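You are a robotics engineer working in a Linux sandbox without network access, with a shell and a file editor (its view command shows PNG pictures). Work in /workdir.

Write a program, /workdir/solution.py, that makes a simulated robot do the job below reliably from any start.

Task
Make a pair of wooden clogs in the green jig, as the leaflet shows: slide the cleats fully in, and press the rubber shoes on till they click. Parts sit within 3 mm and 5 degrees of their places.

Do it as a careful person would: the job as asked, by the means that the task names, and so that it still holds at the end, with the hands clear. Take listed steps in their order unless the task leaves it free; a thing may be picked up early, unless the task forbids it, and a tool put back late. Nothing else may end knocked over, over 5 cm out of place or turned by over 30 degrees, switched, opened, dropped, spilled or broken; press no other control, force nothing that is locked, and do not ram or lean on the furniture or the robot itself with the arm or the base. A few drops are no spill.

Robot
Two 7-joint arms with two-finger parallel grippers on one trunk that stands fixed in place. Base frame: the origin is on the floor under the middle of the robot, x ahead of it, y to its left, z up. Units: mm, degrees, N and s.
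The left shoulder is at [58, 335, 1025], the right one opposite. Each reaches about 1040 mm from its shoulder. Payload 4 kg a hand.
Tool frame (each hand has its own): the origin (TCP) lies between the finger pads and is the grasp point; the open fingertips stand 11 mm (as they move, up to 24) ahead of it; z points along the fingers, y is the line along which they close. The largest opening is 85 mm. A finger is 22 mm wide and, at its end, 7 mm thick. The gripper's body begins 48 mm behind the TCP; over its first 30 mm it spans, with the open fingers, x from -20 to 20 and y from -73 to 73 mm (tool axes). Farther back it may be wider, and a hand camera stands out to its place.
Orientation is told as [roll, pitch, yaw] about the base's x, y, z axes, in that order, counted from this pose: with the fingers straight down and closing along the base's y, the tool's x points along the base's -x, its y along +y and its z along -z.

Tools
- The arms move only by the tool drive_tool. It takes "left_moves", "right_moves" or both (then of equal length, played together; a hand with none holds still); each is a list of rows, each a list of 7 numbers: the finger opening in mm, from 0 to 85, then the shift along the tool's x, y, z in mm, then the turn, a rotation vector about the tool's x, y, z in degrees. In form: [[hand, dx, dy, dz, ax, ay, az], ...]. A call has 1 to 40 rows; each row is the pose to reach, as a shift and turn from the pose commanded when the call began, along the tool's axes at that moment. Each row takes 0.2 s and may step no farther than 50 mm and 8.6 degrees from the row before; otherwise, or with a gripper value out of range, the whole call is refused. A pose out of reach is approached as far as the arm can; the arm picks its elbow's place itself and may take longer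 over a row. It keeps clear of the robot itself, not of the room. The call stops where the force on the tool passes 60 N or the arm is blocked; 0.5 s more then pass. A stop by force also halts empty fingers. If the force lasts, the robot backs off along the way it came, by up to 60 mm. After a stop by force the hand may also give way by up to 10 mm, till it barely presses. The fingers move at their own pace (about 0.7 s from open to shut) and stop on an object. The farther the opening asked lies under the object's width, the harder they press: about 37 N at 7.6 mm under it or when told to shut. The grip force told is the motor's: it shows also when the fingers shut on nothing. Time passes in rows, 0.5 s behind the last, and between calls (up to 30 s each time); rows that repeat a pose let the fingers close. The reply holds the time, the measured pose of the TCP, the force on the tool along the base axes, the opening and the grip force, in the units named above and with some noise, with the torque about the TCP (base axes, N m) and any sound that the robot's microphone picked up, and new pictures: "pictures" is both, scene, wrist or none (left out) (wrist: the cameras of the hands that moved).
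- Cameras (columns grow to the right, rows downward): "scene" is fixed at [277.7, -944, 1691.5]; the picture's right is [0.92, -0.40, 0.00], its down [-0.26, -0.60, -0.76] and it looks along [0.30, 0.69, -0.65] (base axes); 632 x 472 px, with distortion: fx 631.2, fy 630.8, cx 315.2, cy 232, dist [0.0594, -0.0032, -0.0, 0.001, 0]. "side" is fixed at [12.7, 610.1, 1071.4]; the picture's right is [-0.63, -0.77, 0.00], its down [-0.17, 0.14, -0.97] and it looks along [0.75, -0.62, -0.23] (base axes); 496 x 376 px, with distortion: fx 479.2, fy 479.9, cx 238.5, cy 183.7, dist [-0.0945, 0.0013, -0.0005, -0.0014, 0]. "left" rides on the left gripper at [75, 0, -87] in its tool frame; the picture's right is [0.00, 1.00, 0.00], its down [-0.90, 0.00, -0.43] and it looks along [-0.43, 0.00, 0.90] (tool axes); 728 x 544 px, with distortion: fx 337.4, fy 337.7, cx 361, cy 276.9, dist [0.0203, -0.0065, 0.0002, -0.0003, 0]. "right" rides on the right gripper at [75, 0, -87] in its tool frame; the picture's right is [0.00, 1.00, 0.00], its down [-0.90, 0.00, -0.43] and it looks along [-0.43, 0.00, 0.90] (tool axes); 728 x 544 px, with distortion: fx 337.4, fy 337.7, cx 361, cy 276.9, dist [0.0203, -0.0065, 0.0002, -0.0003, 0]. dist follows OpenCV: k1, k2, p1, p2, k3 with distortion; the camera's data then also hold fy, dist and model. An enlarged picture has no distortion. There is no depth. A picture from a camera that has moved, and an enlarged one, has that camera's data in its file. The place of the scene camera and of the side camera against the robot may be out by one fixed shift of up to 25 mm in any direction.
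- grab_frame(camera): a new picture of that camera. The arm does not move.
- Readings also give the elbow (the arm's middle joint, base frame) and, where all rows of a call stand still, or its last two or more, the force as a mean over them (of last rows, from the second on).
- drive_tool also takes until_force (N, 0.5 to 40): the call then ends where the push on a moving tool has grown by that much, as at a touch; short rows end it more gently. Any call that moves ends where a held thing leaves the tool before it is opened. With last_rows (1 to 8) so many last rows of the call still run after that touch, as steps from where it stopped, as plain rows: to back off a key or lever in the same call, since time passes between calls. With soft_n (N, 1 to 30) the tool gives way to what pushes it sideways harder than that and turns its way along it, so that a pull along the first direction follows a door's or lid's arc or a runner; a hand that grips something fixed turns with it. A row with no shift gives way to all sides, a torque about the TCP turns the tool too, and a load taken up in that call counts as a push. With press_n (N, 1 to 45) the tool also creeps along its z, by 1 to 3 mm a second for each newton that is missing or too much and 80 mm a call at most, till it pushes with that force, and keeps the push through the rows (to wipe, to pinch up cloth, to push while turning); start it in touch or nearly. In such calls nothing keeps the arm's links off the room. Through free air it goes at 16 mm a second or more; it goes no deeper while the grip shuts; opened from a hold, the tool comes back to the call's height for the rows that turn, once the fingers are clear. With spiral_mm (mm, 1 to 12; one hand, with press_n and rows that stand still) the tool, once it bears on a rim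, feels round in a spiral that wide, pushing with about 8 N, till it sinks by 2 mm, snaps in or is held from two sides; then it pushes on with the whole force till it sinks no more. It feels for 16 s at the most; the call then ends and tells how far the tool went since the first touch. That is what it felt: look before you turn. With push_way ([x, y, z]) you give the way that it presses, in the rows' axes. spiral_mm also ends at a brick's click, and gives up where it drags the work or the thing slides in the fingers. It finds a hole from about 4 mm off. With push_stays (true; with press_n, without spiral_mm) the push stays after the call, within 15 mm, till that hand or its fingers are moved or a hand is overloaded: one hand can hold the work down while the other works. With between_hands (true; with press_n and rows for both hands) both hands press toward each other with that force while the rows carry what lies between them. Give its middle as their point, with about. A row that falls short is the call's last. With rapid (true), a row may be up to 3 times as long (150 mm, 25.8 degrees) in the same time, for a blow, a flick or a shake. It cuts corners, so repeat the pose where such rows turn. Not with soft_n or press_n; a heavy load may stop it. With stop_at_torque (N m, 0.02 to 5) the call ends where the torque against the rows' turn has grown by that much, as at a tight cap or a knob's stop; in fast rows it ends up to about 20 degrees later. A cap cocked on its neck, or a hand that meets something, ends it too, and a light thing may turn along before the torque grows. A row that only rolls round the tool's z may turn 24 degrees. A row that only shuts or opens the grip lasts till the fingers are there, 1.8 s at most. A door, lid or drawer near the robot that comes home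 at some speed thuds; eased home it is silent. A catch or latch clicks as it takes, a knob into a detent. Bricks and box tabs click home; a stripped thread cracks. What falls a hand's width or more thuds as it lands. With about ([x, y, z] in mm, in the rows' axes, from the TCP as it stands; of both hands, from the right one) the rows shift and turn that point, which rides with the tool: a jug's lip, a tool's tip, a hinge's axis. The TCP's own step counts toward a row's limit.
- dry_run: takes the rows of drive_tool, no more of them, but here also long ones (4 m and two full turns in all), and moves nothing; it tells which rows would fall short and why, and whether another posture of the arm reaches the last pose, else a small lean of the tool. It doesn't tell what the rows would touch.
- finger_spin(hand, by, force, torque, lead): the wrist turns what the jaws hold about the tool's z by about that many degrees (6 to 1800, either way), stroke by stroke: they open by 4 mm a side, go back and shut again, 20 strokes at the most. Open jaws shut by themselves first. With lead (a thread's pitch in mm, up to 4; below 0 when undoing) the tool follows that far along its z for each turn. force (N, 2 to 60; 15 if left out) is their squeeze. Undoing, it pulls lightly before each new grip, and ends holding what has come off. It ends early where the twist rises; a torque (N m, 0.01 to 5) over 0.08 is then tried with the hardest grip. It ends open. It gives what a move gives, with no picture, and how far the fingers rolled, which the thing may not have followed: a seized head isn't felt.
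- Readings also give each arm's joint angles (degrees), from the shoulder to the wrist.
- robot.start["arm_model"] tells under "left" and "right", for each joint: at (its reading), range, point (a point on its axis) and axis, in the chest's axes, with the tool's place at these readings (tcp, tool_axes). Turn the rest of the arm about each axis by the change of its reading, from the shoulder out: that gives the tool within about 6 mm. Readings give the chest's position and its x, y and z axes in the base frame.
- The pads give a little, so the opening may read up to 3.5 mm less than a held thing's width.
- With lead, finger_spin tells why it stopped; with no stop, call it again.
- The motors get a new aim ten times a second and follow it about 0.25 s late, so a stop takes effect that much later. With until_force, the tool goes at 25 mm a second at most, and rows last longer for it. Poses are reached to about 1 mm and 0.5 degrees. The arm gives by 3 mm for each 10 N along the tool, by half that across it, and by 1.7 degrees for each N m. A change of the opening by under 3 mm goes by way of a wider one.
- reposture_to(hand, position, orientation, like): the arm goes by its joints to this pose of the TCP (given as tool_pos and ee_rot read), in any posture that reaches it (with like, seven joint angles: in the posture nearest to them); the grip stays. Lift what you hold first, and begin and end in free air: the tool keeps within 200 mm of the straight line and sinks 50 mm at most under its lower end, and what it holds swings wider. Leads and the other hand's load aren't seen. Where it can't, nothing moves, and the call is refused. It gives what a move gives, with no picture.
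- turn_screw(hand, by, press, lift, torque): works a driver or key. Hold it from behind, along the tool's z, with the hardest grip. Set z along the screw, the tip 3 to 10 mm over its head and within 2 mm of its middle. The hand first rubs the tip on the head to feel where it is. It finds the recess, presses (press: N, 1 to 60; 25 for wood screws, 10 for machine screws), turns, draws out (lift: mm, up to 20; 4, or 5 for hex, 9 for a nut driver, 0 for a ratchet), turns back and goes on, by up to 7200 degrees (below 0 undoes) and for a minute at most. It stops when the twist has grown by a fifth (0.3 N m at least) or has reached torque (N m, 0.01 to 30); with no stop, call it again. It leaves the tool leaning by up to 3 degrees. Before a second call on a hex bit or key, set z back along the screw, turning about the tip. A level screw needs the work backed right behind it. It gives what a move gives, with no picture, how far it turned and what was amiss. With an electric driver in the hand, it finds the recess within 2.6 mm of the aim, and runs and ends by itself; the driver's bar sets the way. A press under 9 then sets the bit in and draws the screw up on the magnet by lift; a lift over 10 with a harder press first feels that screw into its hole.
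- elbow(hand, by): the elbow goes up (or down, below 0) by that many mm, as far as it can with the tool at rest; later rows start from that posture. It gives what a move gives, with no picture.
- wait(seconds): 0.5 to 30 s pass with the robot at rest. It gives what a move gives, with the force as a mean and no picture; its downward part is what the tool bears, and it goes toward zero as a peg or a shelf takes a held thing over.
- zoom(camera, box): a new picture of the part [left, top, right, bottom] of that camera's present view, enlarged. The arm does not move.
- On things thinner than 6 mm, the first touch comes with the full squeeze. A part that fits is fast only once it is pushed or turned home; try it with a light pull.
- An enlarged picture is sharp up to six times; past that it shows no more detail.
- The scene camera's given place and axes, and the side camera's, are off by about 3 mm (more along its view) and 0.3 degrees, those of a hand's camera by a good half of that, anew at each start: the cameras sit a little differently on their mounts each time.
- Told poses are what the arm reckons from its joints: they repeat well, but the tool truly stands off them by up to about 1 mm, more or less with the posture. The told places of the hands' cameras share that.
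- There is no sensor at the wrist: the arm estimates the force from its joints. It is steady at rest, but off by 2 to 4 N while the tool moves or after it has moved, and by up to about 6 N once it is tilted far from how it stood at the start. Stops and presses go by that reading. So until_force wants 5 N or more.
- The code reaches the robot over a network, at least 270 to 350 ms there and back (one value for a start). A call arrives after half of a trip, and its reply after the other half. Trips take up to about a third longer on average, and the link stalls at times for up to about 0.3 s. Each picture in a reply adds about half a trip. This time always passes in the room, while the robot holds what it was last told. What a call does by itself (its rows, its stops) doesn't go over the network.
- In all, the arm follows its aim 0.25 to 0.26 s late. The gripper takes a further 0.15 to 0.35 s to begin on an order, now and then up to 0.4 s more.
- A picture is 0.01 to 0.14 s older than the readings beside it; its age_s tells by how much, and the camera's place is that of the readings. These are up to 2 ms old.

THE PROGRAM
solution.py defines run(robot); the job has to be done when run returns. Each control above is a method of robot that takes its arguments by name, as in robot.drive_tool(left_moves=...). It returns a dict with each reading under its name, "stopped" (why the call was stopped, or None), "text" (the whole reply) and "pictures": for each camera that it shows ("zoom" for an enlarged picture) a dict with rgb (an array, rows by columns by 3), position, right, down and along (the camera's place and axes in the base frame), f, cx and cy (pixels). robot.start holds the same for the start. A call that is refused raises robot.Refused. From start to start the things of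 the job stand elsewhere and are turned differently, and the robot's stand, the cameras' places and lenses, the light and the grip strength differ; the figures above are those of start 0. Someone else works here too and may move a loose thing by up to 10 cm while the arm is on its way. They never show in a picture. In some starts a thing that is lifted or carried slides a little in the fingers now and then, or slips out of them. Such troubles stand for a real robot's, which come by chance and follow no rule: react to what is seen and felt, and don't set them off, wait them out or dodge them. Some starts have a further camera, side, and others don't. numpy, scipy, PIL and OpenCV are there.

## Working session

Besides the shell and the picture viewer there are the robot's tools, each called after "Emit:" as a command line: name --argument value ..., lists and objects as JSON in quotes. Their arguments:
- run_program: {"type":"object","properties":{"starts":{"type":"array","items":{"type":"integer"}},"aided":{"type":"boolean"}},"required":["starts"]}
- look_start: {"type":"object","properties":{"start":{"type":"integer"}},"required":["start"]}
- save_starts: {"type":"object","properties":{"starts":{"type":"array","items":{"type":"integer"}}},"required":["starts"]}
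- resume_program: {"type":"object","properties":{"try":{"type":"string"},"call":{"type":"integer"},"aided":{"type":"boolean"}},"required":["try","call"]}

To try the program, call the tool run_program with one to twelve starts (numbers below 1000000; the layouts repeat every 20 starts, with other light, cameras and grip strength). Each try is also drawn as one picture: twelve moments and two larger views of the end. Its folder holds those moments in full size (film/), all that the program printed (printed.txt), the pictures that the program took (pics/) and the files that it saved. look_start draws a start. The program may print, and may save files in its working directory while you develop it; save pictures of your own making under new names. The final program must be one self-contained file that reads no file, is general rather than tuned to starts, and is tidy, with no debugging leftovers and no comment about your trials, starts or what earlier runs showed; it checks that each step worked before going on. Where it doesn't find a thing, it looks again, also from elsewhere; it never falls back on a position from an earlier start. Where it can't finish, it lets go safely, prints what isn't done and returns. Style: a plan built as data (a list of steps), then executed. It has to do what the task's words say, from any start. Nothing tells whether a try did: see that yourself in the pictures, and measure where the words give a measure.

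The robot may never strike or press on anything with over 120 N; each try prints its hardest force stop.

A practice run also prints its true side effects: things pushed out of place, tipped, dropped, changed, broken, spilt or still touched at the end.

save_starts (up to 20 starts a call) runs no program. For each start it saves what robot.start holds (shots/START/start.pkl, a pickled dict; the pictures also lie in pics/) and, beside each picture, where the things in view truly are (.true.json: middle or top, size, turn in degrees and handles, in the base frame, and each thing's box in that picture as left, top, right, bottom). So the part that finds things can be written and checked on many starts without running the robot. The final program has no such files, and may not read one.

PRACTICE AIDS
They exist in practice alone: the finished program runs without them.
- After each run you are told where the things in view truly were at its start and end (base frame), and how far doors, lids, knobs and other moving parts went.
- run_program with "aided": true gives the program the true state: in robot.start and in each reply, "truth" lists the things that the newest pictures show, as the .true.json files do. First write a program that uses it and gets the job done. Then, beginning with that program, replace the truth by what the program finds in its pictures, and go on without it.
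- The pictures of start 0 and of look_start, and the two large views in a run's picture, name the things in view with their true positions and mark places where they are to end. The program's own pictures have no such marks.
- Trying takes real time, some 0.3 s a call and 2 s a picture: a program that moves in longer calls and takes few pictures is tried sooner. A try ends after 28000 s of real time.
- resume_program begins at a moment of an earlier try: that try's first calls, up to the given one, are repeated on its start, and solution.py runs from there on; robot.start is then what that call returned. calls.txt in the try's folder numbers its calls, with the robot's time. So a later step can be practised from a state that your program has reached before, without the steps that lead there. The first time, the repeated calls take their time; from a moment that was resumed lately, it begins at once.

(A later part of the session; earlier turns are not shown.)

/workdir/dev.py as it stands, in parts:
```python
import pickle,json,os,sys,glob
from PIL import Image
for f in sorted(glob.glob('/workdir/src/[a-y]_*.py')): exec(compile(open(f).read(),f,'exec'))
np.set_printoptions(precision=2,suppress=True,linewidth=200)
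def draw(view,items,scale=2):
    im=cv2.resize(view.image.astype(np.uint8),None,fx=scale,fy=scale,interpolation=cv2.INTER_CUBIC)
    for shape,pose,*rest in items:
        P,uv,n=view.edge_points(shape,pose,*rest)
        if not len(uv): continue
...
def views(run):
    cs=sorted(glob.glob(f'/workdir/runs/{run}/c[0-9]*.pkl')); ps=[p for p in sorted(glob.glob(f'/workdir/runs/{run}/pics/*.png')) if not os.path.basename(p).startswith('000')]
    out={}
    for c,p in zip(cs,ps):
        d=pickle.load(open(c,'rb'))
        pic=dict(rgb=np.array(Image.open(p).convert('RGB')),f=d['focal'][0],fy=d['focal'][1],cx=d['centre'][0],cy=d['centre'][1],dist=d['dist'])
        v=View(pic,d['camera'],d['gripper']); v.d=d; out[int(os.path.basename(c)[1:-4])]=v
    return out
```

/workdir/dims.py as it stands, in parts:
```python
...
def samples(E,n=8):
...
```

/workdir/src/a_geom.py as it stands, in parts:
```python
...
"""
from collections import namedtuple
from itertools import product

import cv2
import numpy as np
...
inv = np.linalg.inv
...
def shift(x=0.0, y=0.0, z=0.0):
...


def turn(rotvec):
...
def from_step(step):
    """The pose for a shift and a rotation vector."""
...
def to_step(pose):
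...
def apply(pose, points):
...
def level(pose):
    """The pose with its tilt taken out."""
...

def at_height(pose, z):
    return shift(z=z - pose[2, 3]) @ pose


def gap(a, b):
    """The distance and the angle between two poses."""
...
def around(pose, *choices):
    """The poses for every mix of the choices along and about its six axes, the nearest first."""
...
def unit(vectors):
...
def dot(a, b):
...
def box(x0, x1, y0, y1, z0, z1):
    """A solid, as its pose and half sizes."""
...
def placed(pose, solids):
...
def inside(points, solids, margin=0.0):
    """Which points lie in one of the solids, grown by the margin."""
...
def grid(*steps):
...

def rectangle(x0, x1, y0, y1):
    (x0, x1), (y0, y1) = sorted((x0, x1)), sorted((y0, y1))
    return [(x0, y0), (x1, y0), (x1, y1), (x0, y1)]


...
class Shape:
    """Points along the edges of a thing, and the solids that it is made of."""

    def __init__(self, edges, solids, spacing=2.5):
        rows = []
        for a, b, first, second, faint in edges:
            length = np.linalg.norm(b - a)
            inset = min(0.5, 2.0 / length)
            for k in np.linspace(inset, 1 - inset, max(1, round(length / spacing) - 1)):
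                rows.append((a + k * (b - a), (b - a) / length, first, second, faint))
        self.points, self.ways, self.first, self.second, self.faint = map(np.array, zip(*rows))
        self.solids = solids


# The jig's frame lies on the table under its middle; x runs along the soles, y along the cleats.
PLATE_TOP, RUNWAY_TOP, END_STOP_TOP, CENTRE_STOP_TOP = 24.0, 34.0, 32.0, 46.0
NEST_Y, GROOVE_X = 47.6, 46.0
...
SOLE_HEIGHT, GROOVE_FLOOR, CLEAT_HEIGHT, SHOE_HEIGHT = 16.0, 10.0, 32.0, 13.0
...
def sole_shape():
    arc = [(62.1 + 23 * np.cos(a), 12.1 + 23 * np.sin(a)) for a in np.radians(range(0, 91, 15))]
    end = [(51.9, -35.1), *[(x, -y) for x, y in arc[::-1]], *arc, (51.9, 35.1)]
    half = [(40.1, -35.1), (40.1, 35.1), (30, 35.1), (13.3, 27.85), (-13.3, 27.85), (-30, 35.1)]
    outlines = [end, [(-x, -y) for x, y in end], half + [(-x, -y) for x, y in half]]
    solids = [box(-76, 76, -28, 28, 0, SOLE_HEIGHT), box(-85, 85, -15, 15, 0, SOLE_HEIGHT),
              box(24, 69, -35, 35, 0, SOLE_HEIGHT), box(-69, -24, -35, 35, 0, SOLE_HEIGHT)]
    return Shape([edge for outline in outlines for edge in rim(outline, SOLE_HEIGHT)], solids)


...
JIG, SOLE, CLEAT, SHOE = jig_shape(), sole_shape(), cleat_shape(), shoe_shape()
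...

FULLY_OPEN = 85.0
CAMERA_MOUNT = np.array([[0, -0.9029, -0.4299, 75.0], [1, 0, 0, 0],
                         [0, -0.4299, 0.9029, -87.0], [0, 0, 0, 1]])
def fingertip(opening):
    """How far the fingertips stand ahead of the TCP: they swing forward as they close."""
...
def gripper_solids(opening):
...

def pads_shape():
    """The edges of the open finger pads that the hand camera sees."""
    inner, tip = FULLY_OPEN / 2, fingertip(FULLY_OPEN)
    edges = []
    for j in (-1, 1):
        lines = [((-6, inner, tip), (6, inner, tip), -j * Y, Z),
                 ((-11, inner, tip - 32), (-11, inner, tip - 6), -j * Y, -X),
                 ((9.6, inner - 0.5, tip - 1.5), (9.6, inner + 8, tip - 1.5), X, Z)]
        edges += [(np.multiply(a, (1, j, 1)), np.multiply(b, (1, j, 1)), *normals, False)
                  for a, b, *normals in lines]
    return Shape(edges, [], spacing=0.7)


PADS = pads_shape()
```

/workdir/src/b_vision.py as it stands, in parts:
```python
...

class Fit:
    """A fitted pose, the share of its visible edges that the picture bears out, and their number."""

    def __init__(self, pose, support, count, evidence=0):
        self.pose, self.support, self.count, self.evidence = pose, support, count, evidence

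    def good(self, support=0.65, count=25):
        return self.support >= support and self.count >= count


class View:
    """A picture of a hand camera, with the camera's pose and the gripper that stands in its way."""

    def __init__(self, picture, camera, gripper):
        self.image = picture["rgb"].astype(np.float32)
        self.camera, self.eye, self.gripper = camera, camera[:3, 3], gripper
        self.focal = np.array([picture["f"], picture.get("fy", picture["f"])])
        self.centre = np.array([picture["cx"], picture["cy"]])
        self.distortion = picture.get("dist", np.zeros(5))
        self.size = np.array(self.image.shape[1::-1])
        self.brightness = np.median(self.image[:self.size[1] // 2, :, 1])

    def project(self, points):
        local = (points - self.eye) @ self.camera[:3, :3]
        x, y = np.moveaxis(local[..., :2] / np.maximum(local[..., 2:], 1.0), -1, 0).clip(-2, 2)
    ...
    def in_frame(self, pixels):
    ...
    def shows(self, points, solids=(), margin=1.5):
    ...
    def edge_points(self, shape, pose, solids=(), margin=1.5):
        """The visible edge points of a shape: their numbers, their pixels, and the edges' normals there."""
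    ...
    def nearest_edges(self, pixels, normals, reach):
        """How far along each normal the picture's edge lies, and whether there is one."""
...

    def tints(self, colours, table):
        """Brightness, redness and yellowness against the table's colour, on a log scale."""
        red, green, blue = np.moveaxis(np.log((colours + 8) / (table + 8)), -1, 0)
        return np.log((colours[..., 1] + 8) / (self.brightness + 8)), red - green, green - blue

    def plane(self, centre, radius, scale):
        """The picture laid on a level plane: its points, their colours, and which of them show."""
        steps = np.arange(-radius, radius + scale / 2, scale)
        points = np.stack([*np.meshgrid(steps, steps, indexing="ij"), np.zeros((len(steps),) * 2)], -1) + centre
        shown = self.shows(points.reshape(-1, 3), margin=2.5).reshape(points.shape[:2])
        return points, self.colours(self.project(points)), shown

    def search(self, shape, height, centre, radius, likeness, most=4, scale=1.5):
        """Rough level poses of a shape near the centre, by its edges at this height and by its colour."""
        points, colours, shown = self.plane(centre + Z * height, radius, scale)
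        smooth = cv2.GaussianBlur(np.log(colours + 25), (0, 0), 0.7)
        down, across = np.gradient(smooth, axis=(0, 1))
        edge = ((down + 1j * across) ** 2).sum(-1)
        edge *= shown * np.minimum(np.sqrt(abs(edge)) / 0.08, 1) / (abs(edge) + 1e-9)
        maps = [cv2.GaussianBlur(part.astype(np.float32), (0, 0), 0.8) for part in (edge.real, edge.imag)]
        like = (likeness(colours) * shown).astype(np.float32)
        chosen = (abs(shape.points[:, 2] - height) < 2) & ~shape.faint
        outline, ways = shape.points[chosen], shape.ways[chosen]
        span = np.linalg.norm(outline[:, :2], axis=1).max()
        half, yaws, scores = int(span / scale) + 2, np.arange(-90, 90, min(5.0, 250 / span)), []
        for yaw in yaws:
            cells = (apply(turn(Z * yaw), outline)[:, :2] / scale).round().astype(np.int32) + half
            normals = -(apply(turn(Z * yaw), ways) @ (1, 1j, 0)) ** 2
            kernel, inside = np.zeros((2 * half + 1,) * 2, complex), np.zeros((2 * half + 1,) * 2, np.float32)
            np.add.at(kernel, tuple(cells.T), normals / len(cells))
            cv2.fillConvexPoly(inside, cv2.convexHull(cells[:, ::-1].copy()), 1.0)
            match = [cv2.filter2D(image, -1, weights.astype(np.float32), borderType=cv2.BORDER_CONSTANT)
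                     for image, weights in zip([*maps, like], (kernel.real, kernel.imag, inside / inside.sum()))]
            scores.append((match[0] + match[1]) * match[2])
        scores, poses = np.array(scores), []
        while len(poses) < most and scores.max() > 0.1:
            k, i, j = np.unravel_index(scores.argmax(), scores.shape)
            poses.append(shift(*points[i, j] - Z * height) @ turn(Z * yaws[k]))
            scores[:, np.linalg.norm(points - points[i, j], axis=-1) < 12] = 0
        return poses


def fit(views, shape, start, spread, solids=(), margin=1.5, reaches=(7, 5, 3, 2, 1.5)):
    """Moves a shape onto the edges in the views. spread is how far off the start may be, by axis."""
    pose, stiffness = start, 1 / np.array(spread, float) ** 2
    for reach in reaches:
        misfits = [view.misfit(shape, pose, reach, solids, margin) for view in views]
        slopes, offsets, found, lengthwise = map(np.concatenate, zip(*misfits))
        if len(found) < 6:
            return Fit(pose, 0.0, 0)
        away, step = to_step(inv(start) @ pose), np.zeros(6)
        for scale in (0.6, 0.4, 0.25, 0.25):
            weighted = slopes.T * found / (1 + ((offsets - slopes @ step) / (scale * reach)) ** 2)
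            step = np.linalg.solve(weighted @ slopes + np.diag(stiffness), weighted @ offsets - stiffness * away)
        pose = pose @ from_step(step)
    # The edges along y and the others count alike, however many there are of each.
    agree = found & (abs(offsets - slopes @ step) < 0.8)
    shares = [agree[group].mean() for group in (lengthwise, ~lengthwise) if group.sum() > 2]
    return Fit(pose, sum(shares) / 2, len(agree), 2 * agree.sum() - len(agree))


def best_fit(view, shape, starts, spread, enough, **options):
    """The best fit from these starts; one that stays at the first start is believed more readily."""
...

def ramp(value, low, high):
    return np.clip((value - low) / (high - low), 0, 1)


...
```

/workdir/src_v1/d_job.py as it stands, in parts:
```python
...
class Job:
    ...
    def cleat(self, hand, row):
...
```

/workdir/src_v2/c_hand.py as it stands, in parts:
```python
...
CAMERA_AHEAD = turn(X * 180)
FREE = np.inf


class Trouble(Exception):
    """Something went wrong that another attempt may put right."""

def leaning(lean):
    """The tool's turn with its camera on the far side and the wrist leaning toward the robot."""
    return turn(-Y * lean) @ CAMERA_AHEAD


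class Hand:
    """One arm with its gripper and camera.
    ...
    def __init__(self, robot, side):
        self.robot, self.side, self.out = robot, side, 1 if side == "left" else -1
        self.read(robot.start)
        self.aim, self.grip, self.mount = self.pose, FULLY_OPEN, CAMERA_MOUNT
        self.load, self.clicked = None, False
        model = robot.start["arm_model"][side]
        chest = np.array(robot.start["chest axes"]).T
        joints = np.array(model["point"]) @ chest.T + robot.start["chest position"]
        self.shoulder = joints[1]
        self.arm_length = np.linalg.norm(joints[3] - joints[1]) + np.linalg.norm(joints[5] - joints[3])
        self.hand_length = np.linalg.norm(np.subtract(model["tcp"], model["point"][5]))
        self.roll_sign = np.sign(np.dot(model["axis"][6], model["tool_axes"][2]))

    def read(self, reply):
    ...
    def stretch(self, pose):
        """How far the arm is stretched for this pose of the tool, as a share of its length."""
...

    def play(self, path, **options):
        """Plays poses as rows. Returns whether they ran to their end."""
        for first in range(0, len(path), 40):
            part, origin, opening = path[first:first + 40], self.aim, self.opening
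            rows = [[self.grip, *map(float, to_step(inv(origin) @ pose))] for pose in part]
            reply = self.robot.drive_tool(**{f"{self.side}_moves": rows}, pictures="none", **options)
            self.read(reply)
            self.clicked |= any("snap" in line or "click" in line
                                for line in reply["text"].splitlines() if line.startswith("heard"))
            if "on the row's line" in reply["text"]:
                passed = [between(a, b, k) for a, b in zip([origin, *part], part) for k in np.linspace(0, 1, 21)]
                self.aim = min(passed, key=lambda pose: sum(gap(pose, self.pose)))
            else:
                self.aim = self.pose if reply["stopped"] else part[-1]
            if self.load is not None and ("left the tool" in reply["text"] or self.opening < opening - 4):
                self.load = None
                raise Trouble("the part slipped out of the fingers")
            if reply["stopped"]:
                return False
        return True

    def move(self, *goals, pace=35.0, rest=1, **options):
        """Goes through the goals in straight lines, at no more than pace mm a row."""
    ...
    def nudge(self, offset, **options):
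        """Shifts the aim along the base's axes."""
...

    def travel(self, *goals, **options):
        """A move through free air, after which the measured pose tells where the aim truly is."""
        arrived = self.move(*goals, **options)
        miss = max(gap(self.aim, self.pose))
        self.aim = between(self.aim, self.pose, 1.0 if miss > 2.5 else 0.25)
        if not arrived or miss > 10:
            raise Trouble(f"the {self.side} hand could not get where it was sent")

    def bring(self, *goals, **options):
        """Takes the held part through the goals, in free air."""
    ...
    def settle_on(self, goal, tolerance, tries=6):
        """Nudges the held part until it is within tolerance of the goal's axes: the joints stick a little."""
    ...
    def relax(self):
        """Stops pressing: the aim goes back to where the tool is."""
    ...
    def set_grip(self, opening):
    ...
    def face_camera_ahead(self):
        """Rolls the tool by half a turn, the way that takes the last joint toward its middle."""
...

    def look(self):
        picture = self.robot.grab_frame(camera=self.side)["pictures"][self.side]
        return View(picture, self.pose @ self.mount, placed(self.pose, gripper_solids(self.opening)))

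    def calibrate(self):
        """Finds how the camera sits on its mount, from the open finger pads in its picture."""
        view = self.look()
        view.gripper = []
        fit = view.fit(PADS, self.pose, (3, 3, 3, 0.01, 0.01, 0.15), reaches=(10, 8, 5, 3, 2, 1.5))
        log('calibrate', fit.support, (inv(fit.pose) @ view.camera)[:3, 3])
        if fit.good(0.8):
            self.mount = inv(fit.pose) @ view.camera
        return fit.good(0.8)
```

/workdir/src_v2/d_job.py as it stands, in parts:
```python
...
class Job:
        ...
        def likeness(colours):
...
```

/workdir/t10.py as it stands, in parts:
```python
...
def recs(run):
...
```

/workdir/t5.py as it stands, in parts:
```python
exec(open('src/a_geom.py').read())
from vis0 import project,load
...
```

View /tmp/m.png

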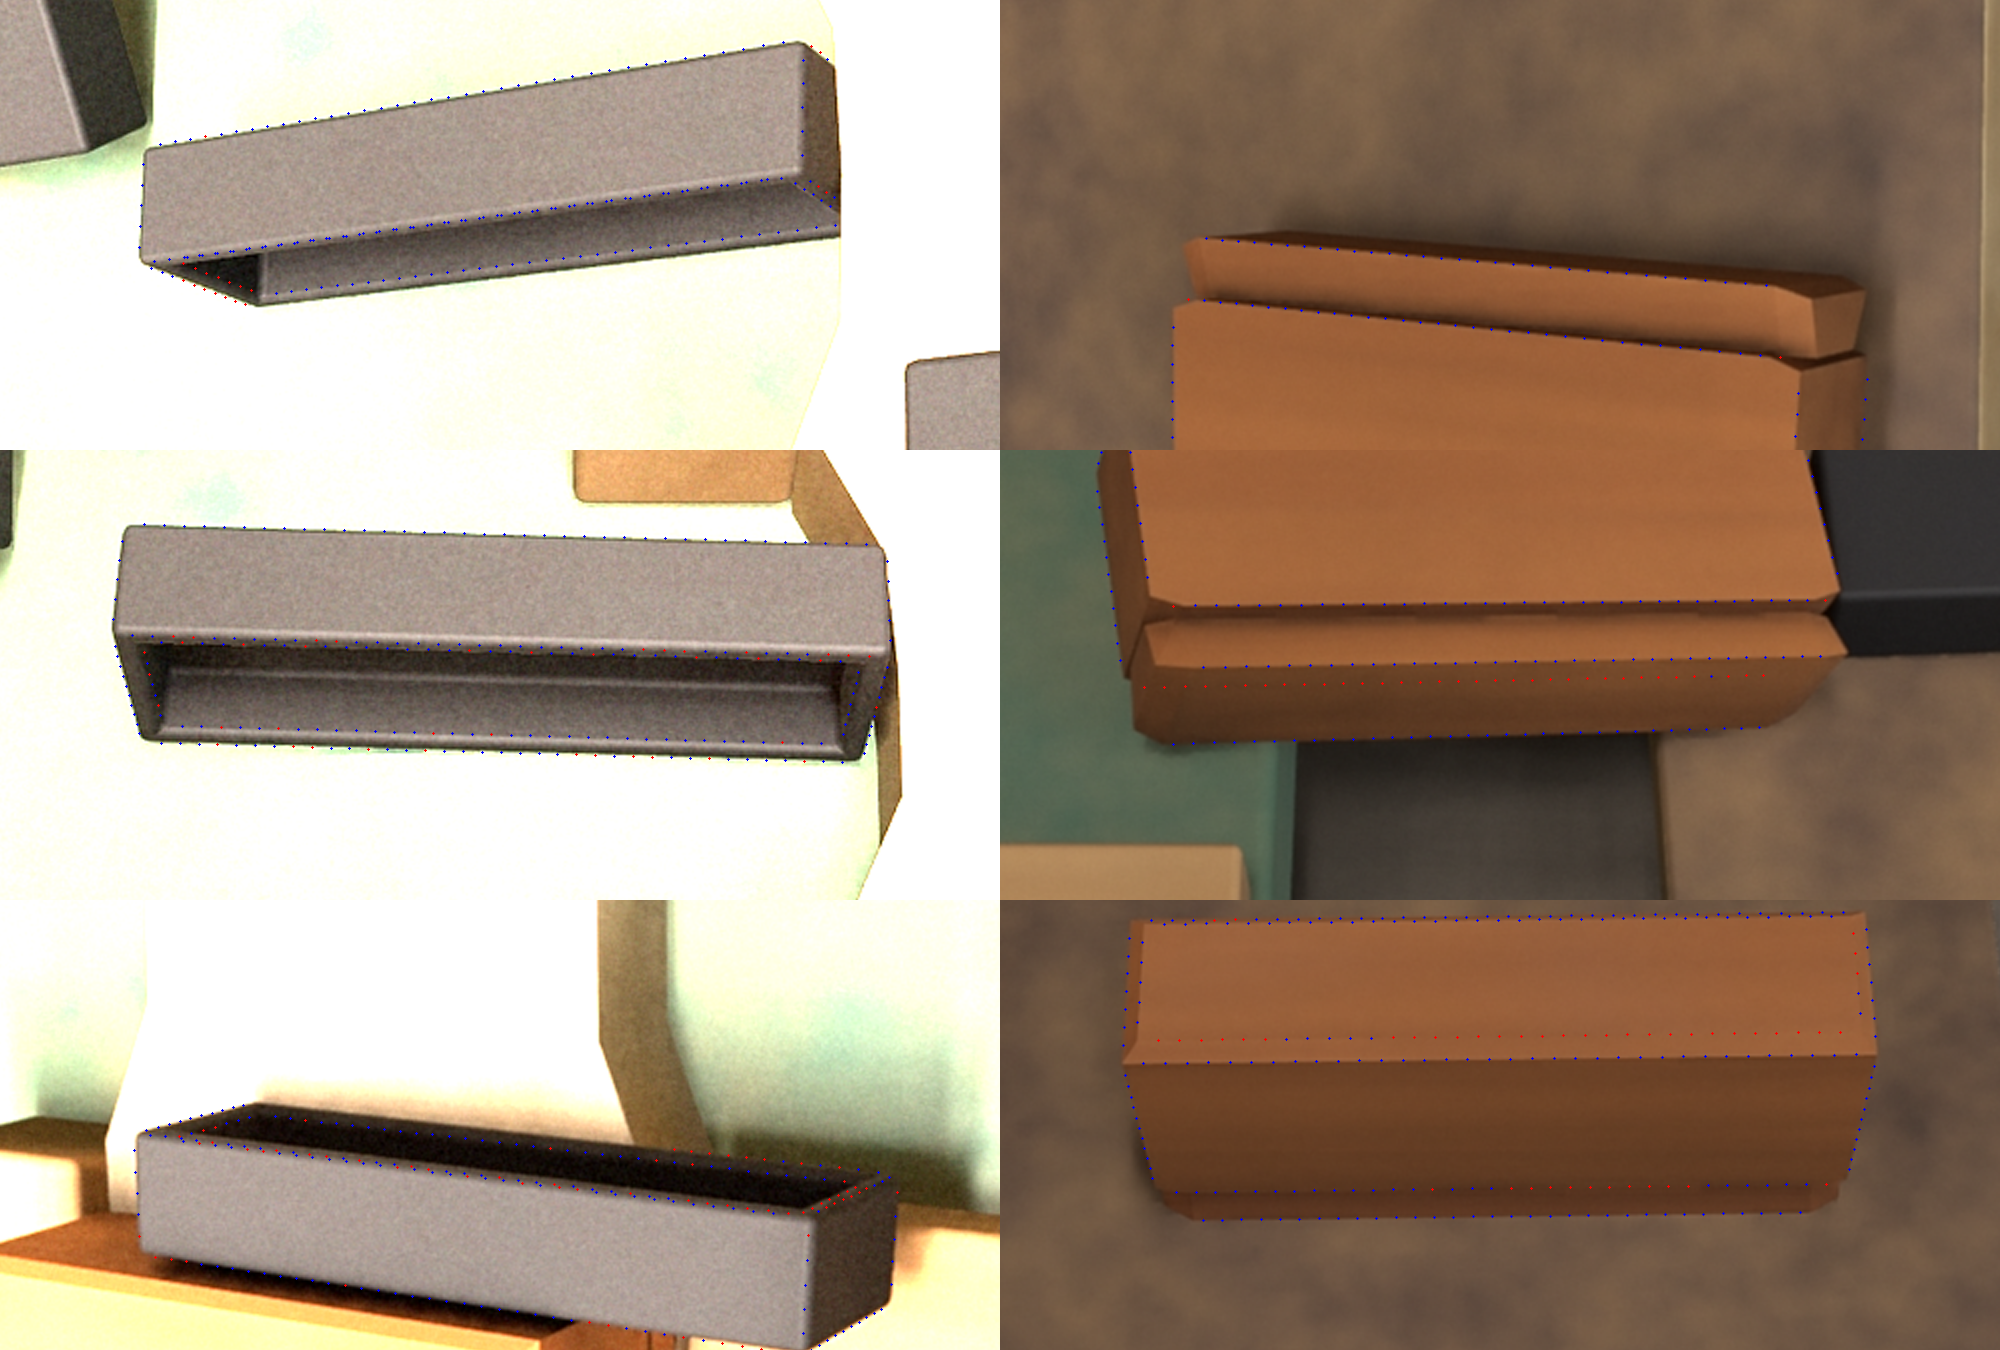

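```bash
cd /workdir && python3 - <<'EOF'
from t10 import *
for run in ('012_start102','013_start103'):
  d=recs(run)
  for r in d['record']:
    if len(r['pics'])<2: continue
    p,z=r['pics']; k=z['f']/p['f']
    x0=int(p['cx']-z['cx']/k); y0=int(p['cy']-z['cy']/k)
    a=p['rgb'][max(y0,0):y0+int(544/k),x0:x0+int(728/k),1]
    print(r['name'],np.median(a),np.median(z['rgb'][...,1]),'| upper half',np.median(p['rgb'][:272,:,1]),'2x box',np.median(p['rgb'][90:362,182:546,1]),np.median(p['rgb'][90:226,182:546,1]))
EOF
```

```text
dovetailed cleat [661.  27. 790.] 133.0 102.0 | upper half 109.0 2x box 124.0 128.0
dovetailed cleat [661.  27. 790.] 141.0 107.0 | upper half 105.0 2x box 129.0 126.0
dovetailed cleat [718. 222. 765.] 91.0 74.0 | upper half 95.0 2x box 93.0 88.0
dovetailed cleat [718. 222. 765.] 99.0 83.0 | upper half 111.0 2x box 100.0 101.0
dovetailed cleat [718. 222. 765.] 105.0 101.0 | upper half 98.0 2x box 105.0 99.0
dovetailed cleat [718. 222. 765.] 95.0 75.0 | upper half 106.0 2x box 95.0 77.0
rubber shoe [781. 223. 755.] 98.0 88.0 | upper half 114.0 2x box 102.0 106.0
rubber shoe [781. 223. 755.] 98.0 85.0 | upper half 93.0 2x box 98.0 96.0
rubber shoe [844. 223. 755.] 92.0 78.0 | upper half 108.0 2x box 99.0 108.0
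dovetailed cleat [ 643. -354.  757.] 120.0 97.0 | upper half 130.0 2x box 127.0 120.0
dovetailed cleat [ 643. -354.  757.] 116.0 98.0 | upper half 126.0 2x box 119.0 119.0
dovetailed cleat [ 643. -354.  757.] 118.0 90.0 | upper half 98.0 2x box 117.0 118.0
dovetailed cleat [ 643. -354.  757.] 130.0 98.0 | upper half 121.0 2x box 130.0 122.0
dovetailed cleat [ 712. -169.  767.] 120.0 105.0 | upper half 108.0 2x box 118.0 108.0
dovetailed cleat [ 712. -169.  767.] 104.0 96.0 | upper half 122.0 2x box 112.0 120.0
dovetailed cleat [ 712. -169.  767.] 117.0 106.0 | upper half 122.0 2x box 129.0 126.0
dovetailed cleat [ 712. -169.  767.] 119.0 113.0 | upper half 118.0 2x box 119.0 98.0
rubber shoe [ 722. -243.  755.] 124.0 102.0 | upper half 122.0 2x box 127.0 122.0
rubber shoe [ 722. -243.  755.] 97.0 88.0 | upper half 122.0 2x box 103.0 111.0
rubber shoe [ 722. -243.  755.] 110.0 88.0 | upper half 112.0 2x box 112.0 112.0
rubber shoe [ 722. -243.  755.] 120.0 99.0 | upper half 126.0 2x box 113.0 103.0
rubber shoe [ 785. -240.  755.] 115.0 98.0 | upper half 125.0 2x box 128.0 130.0
rubber shoe [ 785. -240.  755.] 114.0 93.0 | upper half 142.0 2x box 125.0 141.0
clog sole [737. 201. 781.] 141.0 110.0 | upper half 145.0 2x box 140.0 141.0
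clog sole [737. 201. 781.] 139.0 110.0 | upper half 151.0 2x box 141.0 146.0
clog sole [737. 201. 781.] 169.0 134.0 | upper half 154.0 2x box 168.0 161.0
rubber shoe [740.  90. 775.] 146.0 122.0 | upper half 154.0 2x box 147.0 153.0
rubber shoe [740.  90. 775.] 149.0 123.0 | upper half 157.0 2x box 162.0 168.0
rubber shoe [740.  90. 775.] 149.0 119.0 | upper half 150.0 2x box 169.0 167.0
rubber shoe [713.  -1. 775.] 173.0 136.0 | upper half 162.0 2x box 169.0 178.0
rubber shoe [713.  -1. 775.] 163.0 136.0 | upper half 154.0 2x box 163.0 165.0
rubber shoe [713.  -1. 775.] 187.0 155.0 | upper half 154.0 2x box 181.0 179.0
rubber shoe [ 767. -252.  755.] 123.0 102.0 | upper half 118.0 2x box 121.0 120.0
rubber shoe [ 767. -252.  755.] 124.0 99.0 | upper half 147.0 2x box 129.0 138.0
rubber shoe [ 767. -252.  755.] 128.0 108.0 | upper half 123.0 2x box 130.0 128.0
rubber shoe [677. -91. 791.] 161.0 131.0 | upper half 129.0 2x box 158.0 147.0
rubber shoe [677. -91. 791.] 157.0 122.0 | upper half 148.0 2x box 154.0 158.0
rubber shoe [677. -91. 791.] 149.0 119.0 | upper half 140.0 2x box 149.0 145.0
```

```bash
cd /workdir && python3 - <<'EOF'
s=open('src/a_geom.py').read()
s=s.replace('''from collections import namedtuple
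from itertools import product
''','''from collections import namedtuple
from functools import lru_cache
from itertools import product
''')
s=s.replace('''def at_height(pose, z):''','''def tilt(pose):
    return np.degrees(np.arccos(np.clip(pose[2, 2], -1, 1)))


def frame(origin, y, z):
    """The pose with this y axis whose z axis comes nearest to the given way."""
    pose = shift(*origin)
    x = unit(np.cross(y, z))
    pose[:3, :3] = np.c_[x, y, np.cross(x, y)]
    return pose


def at_height(pose, z):''')
s=s.replace('''def rectangle(''','''def samples(solids, spacing=5.0, most=7):
    """Points that fill the solids."""
    points = []
    for pose, half in solids:
        counts = np.minimum(np.ceil(2 * half / spacing).astype(int) + 1, most)
        points.append(apply(pose, grid(*map(np.linspace, -half, half, counts)).reshape(-1, 3)))
    return np.concatenate(points)


def rectangle(''',1)
s=s.replace('''    """Points along the edges of a thing, and the solids that it is made of."""''','''    """Points along the edges of a thing, the solids that it is made of, and the box round them all."""''')
s=s.replace('''        self.solids = solids
''','''        self.solids = solids
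        filling = samples(solids) if solids else self.points
        self.middle, self.half = box(*np.c_[filling.min(0), filling.max(0)].ravel())
''')
s=s.replace("solids = [box(-76, 76, -28, 28, 0, SOLE_HEIGHT), box(-85, 85, -15, 15, 0, SOLE_HEIGHT),","solids = [box(-76, 76, -27.8, 27.8, 0, SOLE_HEIGHT), box(-85, 85, -15, 15, 0, SOLE_HEIGHT),")
s=s.replace('''def pads_shape():''','''@lru_cache
def hand_points(width):
    """Points that fill the gripper, camera and wrist, as the fingers close on a thing of this width."""
    behind = [box(-37, 37, -37, 37, -140, -78), box(30, 105, -25, 25, -200, -72), box(-45, 45, -45, 45, -310, -140)]
    return samples(gripper_solids(min(width + FINGER_ROOM, FULLY_OPEN)) + gripper_solids(width + 3) + behind)


def pads_shape():''')
s=s.replace("FULLY_OPEN = 85.0\n","FULLY_OPEN, FINGER_ROOM = 85.0, 13.0\n")
open('src/a_geom.py','w').write(s)

s=open('src/b_vision.py').read()
a=s.index('class Fit:'); b=s.index('class View:')
s=s[:a]+'''class Fit(namedtuple("Fit", "pose support count evidence")):
    """A fitted pose, the share of its visible edge points that the pictures bear out, their number,
    and by how many those for it outnumber those against it."""

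    def good(self, support=0.65, count=25):
        return self.support >= support and self.count >= count


'''+s[b:]
s=s.replace("return Fit(pose, 0.0, 0)","return Fit(pose, 0.0, 0, 0)")
s=s.replace('''    """A picture of a hand camera, with the camera's pose and the gripper that stands in its way."""

    def __init__(self, picture, camera, gripper):
        self.image = picture["rgb"].astype(np.float32)
        self.camera, self.eye, self.gripper = camera, camera[:3, 3], gripper
''','''    """A picture of a hand camera, with the camera's pose, the gripper that stands in its way, and the
    colour of the bare table, which tells its colour cast."""

    def __init__(self, picture, camera, gripper, table):
        self.image = picture["rgb"].astype(np.float32)
        self.camera, self.eye, self.gripper, self.table = camera, camera[:3, 3], gripper, table
''')
s=s.replace('''    def tints(self, colours, table):
        """Brightness, redness and yellowness against the table's colour, on a log scale."""
        red, green, blue = np.moveaxis(np.log((colours + 8) / (table + 8)), -1, 0)
''','''    def tints(self, colours):
        """Brightness against the picture's own, and redness and yellowness against the table's, on a log scale."""
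        red, green, blue = np.moveaxis(np.log((colours + 8) / (self.table + 8)), -1, 0)
''')
s=s.replace('''        points = np.stack([*np.meshgrid(steps, steps, indexing="ij"), np.zeros((len(steps),) * 2)], -1) + centre
''','''        points = grid(steps, steps, [0.0])[:, :, 0] + centre
''')
s=s.replace("like = (likeness(colours) * shown)","like = (likeness(self, colours) * shown)")
a=s.index('def ramp(value')
s=s[:a]+'''def coloured_points(views, likeness, centre, radius, solids):
    """The points over the table that have a kind's colour in every view that shows them."""
    steps = np.arange(-radius, radius, 3.0)
    points = grid(steps, steps, np.arange(2, 90, 3.0)).reshape(-1, 3) + centre
    alike = []
    for view in views:
        pixels = view.project(points)
        column, row = np.clip(pixels.round().astype(int), 0, view.size - 1).T
        alike.append(view.in_frame(pixels) & (likeness(view, cv2.blur(view.image, (3, 3))) > 0.5)[row, column])
    twice = np.sum(alike, axis=0) >= 2
    points, alike = points[twice], np.array(alike)[:, twice]
    shown = np.array([view.shows(points, solids) for view in views])
    return points[((alike & shown).sum(0) >= 2) & (alike | ~shown).all(0)]


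def rods(points, shape, most):
    """The middles and ways of the rods of a shape's size that take in the most points."""
    _, _, reach = sizes = np.sort(shape.half) + 1

    def settle(seed):
        members = np.linalg.norm(points - seed, axis=1) < reach
        for _ in range(3):
            middle = points[members].mean(0)
            offsets = points - middle
            way = np.linalg.eigh(offsets[members].T @ offsets[members])[1][:, 2]
            along = offsets @ way
            members = (abs(along) < reach) & (dot(offsets, offsets) - along ** 2 < sizes[:2] @ sizes[:2])
            if not members.any():
                break
        return middle, way, members

    for _ in range(most):
        if len(points) < 100:
            return
        middle, way, members = max(map(settle, points[::1 + len(points) // 120]), key=lambda rod: rod[2].sum())
        yield middle, way
        points = points[~members]


def find_lying(views, shape, likeness, centre, radius, solids, most):
    """The poses of a shape near the centre, however it lies, from views of it from several sides."""
    length = np.eye(3)[shape.half.argmax()]
    scale = 1.6 if views[0].focal[0] > 500 else 1.0

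    def weigh(middle):
        pose = fit(views, shape, middle @ inv(shape.middle), (8, 8, 8, 15, 15, 15), solids, -0.3,
                   scale * np.array([9, 7, 5, 4, 3, 2])).pose
        # The views differ a little among themselves, so each may move the shape a little before it judges.
        fits = [fit([view], shape, pose, (0.7, 0.7, 0.7, 1, 1, 1), solids, -0.3, (2 * scale, 1.5 * scale, 1.5))
                for view in views]
        count = sum(each.count for each in fits)
        return Fit(pose, sum(each.support * each.count for each in fits) / max(count, 1), count,
                   sum(each.evidence for each in fits))

    def best_roll(middle, rolls):
        return max((weigh(middle @ turn(length * roll)) for roll in rolls), key=lambda each: each.evidence)

    found, taken = [], list(solids)
    for origin, way in rods(coloured_points(views, likeness, centre, radius, solids), shape, most):
        rough = best_roll(frame(origin, way, Z) @ turn(Z * 90 * length[0]), range(-90, 90, 30))
        best = best_roll(rough.pose @ shape.middle, range(0, 360, 90))
        core = apply(best.pose @ shape.middle, np.outer((-0.6, 0, 0.6), length * shape.half))
        log('  lying', to_step(best.pose @ shape.middle)[:3], 'top', best.pose[:3, 2], round(best.support, 2), best.count, best.evidence, inside(core, taken).any())
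        if best.good(0.68, 120) and not inside(core, taken).any():
            found.append(best.pose)
            taken += placed(best.pose, shape.solids)
    return found


def ramp(value, low, high):
    return np.clip((value - low) / (high - low), 0, 1)


def jig_likeness(view, colours):
    red, green, blue = np.moveaxis(np.log(colours + 8), -1, 0)
    return ramp(green - red, -0.03, 0.03) * ramp(green - blue, 0.0, 0.08)


def sole_likeness(view, colours):
    light, red, yellow = view.tints(colours)
    return ramp(light, 0.15, 0.35) * ramp(red, 0.12, 0.06) * ramp(yellow, 0.17, 0.11)


def cleat_likeness(view, colours):
    _, red, yellow = view.tints(colours)
    return ramp(red + yellow, 0.33, 0.45)


def shoe_likeness(view, colours):
    light, red, yellow = view.tints(colours)
    return ramp(light, -0.15, -0.45) * ramp(red, -0.2, -0.13) * ramp(yellow, 0.05, -0.05)


def green_patches(view):
    """Where the jig would stand if it were one of the largest green patches, going by its size."""
    green = cv2.morphologyEx((jig_likeness(view, cv2.blur(view.image, (5, 5))) > 0.5).astype(np.uint8),
                             cv2.MORPH_OPEN, np.ones((5, 5), np.uint8))
    patches = cv2.findContours(green, cv2.RETR_EXTERNAL, cv2.CHAIN_APPROX_SIMPLE)[0]
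    for patch in sorted(patches, key=cv2.contourArea, reverse=True)[:3]:
        pixels = cv2.convexHull(patch)[:, 0]
        rays = np.c_[(pixels - view.centre) / view.focal, np.ones(len(pixels))] @ view.camera[:3, :3].T
        if len(rays) >= 4 and rays[:, 2].max() < -0.2:
            middle, sides, _ = cv2.minAreaRect((rays[:, :2] / -rays[:, 2:]).astype(np.float32))
            depth = np.sqrt(4 * JIG.half[:2].prod() / np.prod(sides))
            yield view.eye + depth * np.r_[middle, -1] - Z * PLATE_TOP


def table_colour(view, jig):
    """The colour of the strip of bare table before the jig."""
    _, colours, shown = view.plane(jig[:3, 3] - X * 135, 120, 4.0)
    return np.median(colours[27:34][shown[27:34]], axis=0)
'''
open('src/b_vision.py','w').write(s)

s=open('src/c_hand.py').read()
s=s.replace('''FREE = np.inf
''','''FREE = np.inf
OUTWARD = {"left": 1, "right": -1}
''')
s=s.replace("self.robot, self.side, self.out = robot, side, 1 if side == \"left\" else -1","self.robot, self.side, self.out = robot, side, OUTWARD[side]")
s=s.replace("self.load, self.clicked = None, False","self.load, self.clicked, self.table = None, False, None")
s=s.replace('''    def play(self, path, **options):''','''    def can_take(self, pose):
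        """Whether the arm is likely to reach this pose with its wrist above and its camera not turned back."""
        return pose[2, 2] < -0.4 and pose[1, 1] < 0.2 and max(self.stretch(pose), self.stretch(shift(z=70) @ pose)) < 0.94

    def can_follow(self, path):
        return "every row is in reach" in self.robot.dry_run(**self.rows(path))["text"]

    def rows(self, path):
        return {f"{self.side}_moves": [[self.grip, *map(float, to_step(inv(self.aim) @ pose))] for pose in path]}

    def play(self, path, **options):''')
s=s.replace('''            rows = [[self.grip, *map(float, to_step(inv(origin) @ pose))] for pose in part]
            reply = self.robot.drive_tool(**{f"{self.side}_moves": rows}, pictures="none", **options)
''','''            reply = self.robot.drive_tool(**self.rows(part), pictures="none", **options)
''')
s=s.replace("def travel(self, *goals, **options):","def travel(self, *goals, slack=10.0, **options):").replace("if not arrived or miss > 10:","if not arrived or miss > slack:")
s=s.replace('''    def look(self):
        picture = self.robot.grab_frame(camera=self.side)["pictures"][self.side]
        return View(picture, self.pose @ self.mount, placed(self.pose, gripper_solids(self.opening)))
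''','''    def look(self, enlarged=False):
        if enlarged:
            picture = self.robot.zoom(camera=self.side, box=AHEAD_OF_FINGERS)["pictures"]["zoom"]
        else:
            picture = self.robot.grab_frame(camera=self.side)["pictures"][self.side]
        return View(picture, self.pose @ self.mount, placed(self.pose, gripper_solids(self.opening)), self.table)
''')
s=s.replace('''OUTWARD = {''','''AHEAD_OF_FINGERS = [182, 90, 546, 362]
OUTWARD = {''')
a=s.index("        fit = view.fit(PADS")
s=s[:a]+'''        pads = fit([view], PADS, self.pose, (3, 3, 3, 0.01, 0.01, 0.15), reaches=(10, 8, 5, 3, 2, 1.5))
        log('calibrate', pads.support, (inv(pads.pose) @ view.camera)[:3, 3])
        if pads.good(0.8):
            self.mount = inv(pads.pose) @ view.camera
        return pads.good(0.8)
'''
s=s.replace('''def leaning(lean):''','''class Miss(Trouble):
    """The held part did not go into its place."""


class JigLost(Trouble):
    """The jig has to be looked for from above."""


def leaning(lean):''')
open('src/c_hand.py','w').write(s)
EOF
rm src/d_job.py
cat > src/d_bench.py <<'EOF'


# ---------------------------------------------------------------- the parts, and ways to hold them

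# width is what the fingers span, tip_height how high their tips take hold, carry_height how high
# the part travels, and slide how far out of its place it is still caught in it.
Kind = namedtuple("Kind", "name shape likeness width tip_height carry_height slide")
SOLES = Kind("sole", SOLE, sole_likeness, 55.6, 2.5, 57.0, 0.0)
CLEATS = Kind("cleat", CLEAT, cleat_likeness, 70.0, 16.0, 52.0, 68.0)
SHOES = Kind("shoe", SHOE, shoe_likeness, 76.0, 2.5, 82.0, 0.0)

# row is -1 for the groove nearer to the robot and 1 for the farther one. offer brings the held
# part to its place and lines it up; seat pushes it home.
Step = namedtuple("Step", "kind side row offer seat")
# The pose of a part, the tool's pose in its frame, and the width between the pads.
Hold = namedtuple("Hold", "part grip width")

BOARD_TOP, SHOE_DEPTH = 9.0, 7.8


def facing(part, like):
    """Of the two ways round that a part can be taken, the one nearer to a given pose."""
    return min((part, part @ turn(Z * 180)), key=lambda pose: gap(pose, like)[1])


def working_holds(kind, part):
    """The holds in which a part can be fitted, the most upright first."""
    for lean in range(15, 46, 3):
        sine, cosine = np.sin(np.radians(lean)), np.cos(np.radians(lean))
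        tip = kind.tip_height + 9 * sine
        middle = tip / 2 + kind.shape.half[2]
        grip = shift(z=middle) @ leaning(lean) @ shift(z=(middle - tip) / cosine - fingertip(kind.width))
        yield Hold(facing(part, np.eye(4)), grip, kind.width)


def any_holds(shape, part):
    """The holds in which a part can be lifted as it lies, the firmest first."""
    found = []
    for (middle, half), axis, sign in product(placed(part, shape.solids), range(3), (1, -1)):
        closing, width = sign * middle[:3, axis], 2 * half[axis]
        if width > FULLY_OPEN - 8 or abs(closing[2]) > 0.7:
            continue
        face = apply(middle, grid(*([0] if k == axis else np.arange(1 - half[k], half[k], 2) for k in range(3))))
        for lean, x, depth in product(range(-30, 61, 15), (0, -4, 4, -8, 8, -20, 20), (8, 4, 0, -4, -8)):
            tips = frame(middle[:3, 3], closing, -Z) @ turn(Y * lean) @ shift(x, 0, depth)
            local = apply(inv(tips), face)
            touched = face[(abs(local[..., 0]) < 10) & (local[..., 2] < -1.5)]
            if len(touched) >= 10:
                lever = np.linalg.norm(touched.mean(0) - (part @ shape.middle)[:3, 3])
                found.append((min(len(touched), 50) - lever - abs(lean - 15) / 10,
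                              Hold(part, inv(part) @ tips @ shift(z=-fingertip(width)), width)))
    return [hold for _, hold in sorted(found, key=lambda pair: -pair[0])]


def resting_poses(kind, spot):
    """Ways to set a part down near a spot: upright, else on its side with its top in reach, else on its back."""
    rolls = (0,) if kind is SOLES else (0, -90, 180)
    for roll, yaw, x, end in product(rolls, (0, 30, -30, 60, -60, 90, -90), (0, -50, 50), (0, 180)):
        lie = turn(Z * yaw) @ turn(Y * roll) @ turn(Z * end)
        yield spot @ shift(x, 0, abs(lie[2, :3]) @ kind.shape.half) @ lie @ inv(kind.shape.middle)


def way_out(tool):
    """The steepest way up that leads straight out from between the pads."""
    return frame(tool[:3, 3], tool[:3, 1], Z)[:3, 2]


def has_room(hold, obstacles, floor):
    """Whether the hand can come down to a hold and close without touching anything."""
    tool = hold.part @ hold.grip
    points = apply(tool, hand_points(hold.width))
    return points[:, 2].min() > floor + 0.5 and not any(
        inside(points + lift * way_out(tool), obstacles, 1.0).any() for lift in (0, 8, 16, 30, 50))


# ---------------------------------------------------------------- the bench

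class Bench:
    """The jig's pose and, for each finished step, its part's pose in the jig's frame."""

    def __init__(self):
        self.jig, self.fitted = None, {}

    def over_table(self, height):
        return self.jig[2, 3] + height

    def base(self, step):
        """The finished step whose part takes up this step's part."""
        kind, row = {"sole": (None, 0), "cleat": (SOLES, 0), "shoe": (CLEATS, step.row)}[step.kind.name]
        return next((done for done in self.fitted if done[:3] == (kind, step.side, row)), None)

    def place(self, step):
        """Where a step's part belongs, in the base frame."""
        if step.kind is SOLES:
            return self.jig @ shift(0, OUTWARD[step.side] * NEST_Y, PLATE_TOP)
        seat = (shift(step.row * GROOVE_X, 0, GROOVE_FLOOR) if step.kind is CLEATS
                else shift(z=CLEAT_HEIGHT - SHOE_DEPTH))
        return self.jig @ level(self.fitted[self.base(step)]) @ seat

    def offset(self, step, part):
        """How far a part is ahead, outward and above its place, and by what angle it is turned."""
        place = self.place(step)
        return *((inv(place) @ part)[:3, 3] * (1, OUTWARD[step.side], 1)), gap(place, facing(part, place))[1]

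    def is_caught(self, step, part):
        """Whether a part is so far in its place that it must not be lifted."""
        x, y, z, angle = self.offset(step, part)
        return abs(x) < 2.5 and -2.5 < y < 2.5 + step.kind.slide and abs(z) < 5 and angle < 6

    def accept(self, step, part, slack):
        """Counts the step as finished if its part is no more than slack short of its place."""
        x, y, z, angle = self.offset(step, part)
        log('ACCEPT?', np.array([x, y, z, angle]), slack)
        if abs(x) < 2.5 and -2.5 < y < slack and abs(z) < 3 and angle < 4:
            self.fitted[step] = inv(self.jig) @ facing(part, self.jig)
        return step in self.fitted

    def work(self, but=None):
        """The solids of the fitted parts, in the jig's frame."""
        return [solid for step, pose in self.fitted.items() if step != but
                for solid in placed(pose, step.kind.shape.solids)]

    def solids(self, but=None):
        """The solids of the jig and the fitted parts, in the base frame."""
        return placed(self.jig, JIG.solids + self.work(but))

    def find_jig(self, view, solids):
        """Looks for the jig all over a picture. Returns whether it is found."""
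        for centre in green_patches(view) if self.jig is None else [self.jig[:3, 3]]:
            for start in view.search(JIG, RUNWAY_TOP, centre, 230, jig_likeness, most=3):
                jig = fit([view], JIG, start, (20, 20, 20, 0.2, 0.2, 5), solids + placed(start, self.work()),
                          reaches=(10, 8, 5, 3, 2, 1.5))
                log('find jig', to_step(jig.pose), round(jig.support, 2), jig.count)
                if jig.good(0.72, 150):
                    self.jig = jig.pose
                    return True
        return False

    def track_jig(self, view, solids):
        """Measures the jig anew, as it stands loose on the table."""
        starts = around(level(self.jig), (0, -5, 5), (0, -5, 5), [0], [0], [0], (0, -3, 3))
        solids = solids + placed(self.jig, self.work())
        jig = best_fit(view, JIG, starts, (2, 2, 2, 0.15, 0.15, 0.5), 0.7, solids=solids, margin=1.0)
        log('  jig', to_step(jig.pose), round(jig.support, 2), jig.count)
        self.shown = [(JIG, jig.pose, solids, 1.0)]  # debug
        if not jig.good(0.55, 40):
            show(view, self.shown, 'jiglost')
            raise JigLost("the jig is not where it was")
        self.jig = jig.pose

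    def measure(self, view, step, pose, solids=(), spread=(2, 2, 2, 1, 1, 2)):
        """Fits a step's part in the jig."""
        part = fit([view], step.kind.shape, pose, spread, [*solids, *self.solids(but=step)], margin=-0.3)
        log('  measure', step.kind.name, to_step(inv(self.jig) @ part.pose), round(part.support, 2), part.count)
        self.shown.append((step.kind.shape, part.pose, [*solids, *self.solids(but=step)], -0.3))  # debug
        return part
EOF
cat > src/e_fitter.py <<'EOF'


# ---------------------------------------------------------------- the work of one hand

ATTEMPTS = 12
SAFE_HEIGHT = 125.0
# After each miss the part is offered a little off the measured place, this far ahead.
BIASES = (0, 0.7, -0.7, 0, 1.4, -1.4)
# Where to look, as ahead and outward: from these points of the base frame for the jig, and at these
# points of the jig's frame for parts that have gone astray.
JIG_VIEWS = [(580, 30), (580, 200), (500, 60), (660, 60), (580, -80)]
SEARCH_SPOTS = [(0, 190), (0, 40), (-60, 330), (90, 260), (-90, 130)]


class Fitter:
    """Fits the parts of one clog with one hand.

    source is where the held part came from, spare the spot that the sole has left free on the board,
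    span the width that the fingers last closed for, and snag what they last ran into.
    """

    def __init__(self, robot, side, bench):
        self.hand, self.bench = Hand(robot, side), bench
        self.source, self.spare, self.span, self.snag = None, None, 0.0, []

    # ---- looking

    def find_jig(self, carried=()):
        hand = self.hand
        for ahead, outward in JIG_VIEWS:
            hand.travel(at_height(hand.aim, max(hand.aim[2, 3], 900)),
                        shift(ahead, hand.out * outward, 1000) @ leaning(25), rest=2)
            if hand.mount is CAMERA_MOUNT and not hand.calibrate():
                continue
            view = hand.look()
            if self.bench.find_jig(view, placed(hand.pose, carried)):
                if hand.table is None:
                    hand.table = table_colour(view, self.bench.jig)
                return
        raise Trouble("the jig is not in sight")

    def detect(self, kind, centre, radius):
        """The loose parts of a kind that a new picture shows standing near the centre, the surest first."""
        view, height = self.hand.look(), 2 * kind.shape.half[2]
        starts = view.search(kind.shape, height - 0.5, centre, radius, kind.likeness, most=10)
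        fits = [fit([view], kind.shape, start, (5, 5, 2, 0.3, 0.3, 5)) for start in starts]
        taken, found = self.bench.solids(), []
        for part in sorted(fits, key=lambda part: -part.support):
            top = apply(part.pose, list(product((-4, 0, 4), range(-24, 25, 8), [height])))
            top = top[view.shows(top)]
            if (part.good(0.72, 50) and len(top) and self.is_own(part.pose)
                    and kind.likeness(view, view.colours(view.project(top)[None])).mean() > 0.5
                    and not inside(top - Z * height / 2, taken, 2).any()):
                found.append(level(part.pose))
                taken += placed(part.pose, kind.shape.solids)
        log('detect', kind.name, [(*to_step(f.pose)[[0, 1, 2, 5]].round(1).tolist(), float(round(f.support, 2)), f.count, any(gap(f.pose, p)[0] < .01 for p in found)) for f in fits if f.support > 0.65])
        show(view, [(kind.shape, p) for p in found], 'det')
        return found

    def is_own(self, part):
        """Whether a part lies on the jig or on this hand's side of it."""
        return self.hand.out * (inv(self.bench.jig) @ part)[1, 3] > -JIG.half[1]

    def views_of(self, target, distance, enlarged=False):
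        """Pictures of a point from three sides."""
        hand, views = self.hand, []
        for sway, least_lean in ((25, 5), (0, 45), (-25, 5)):
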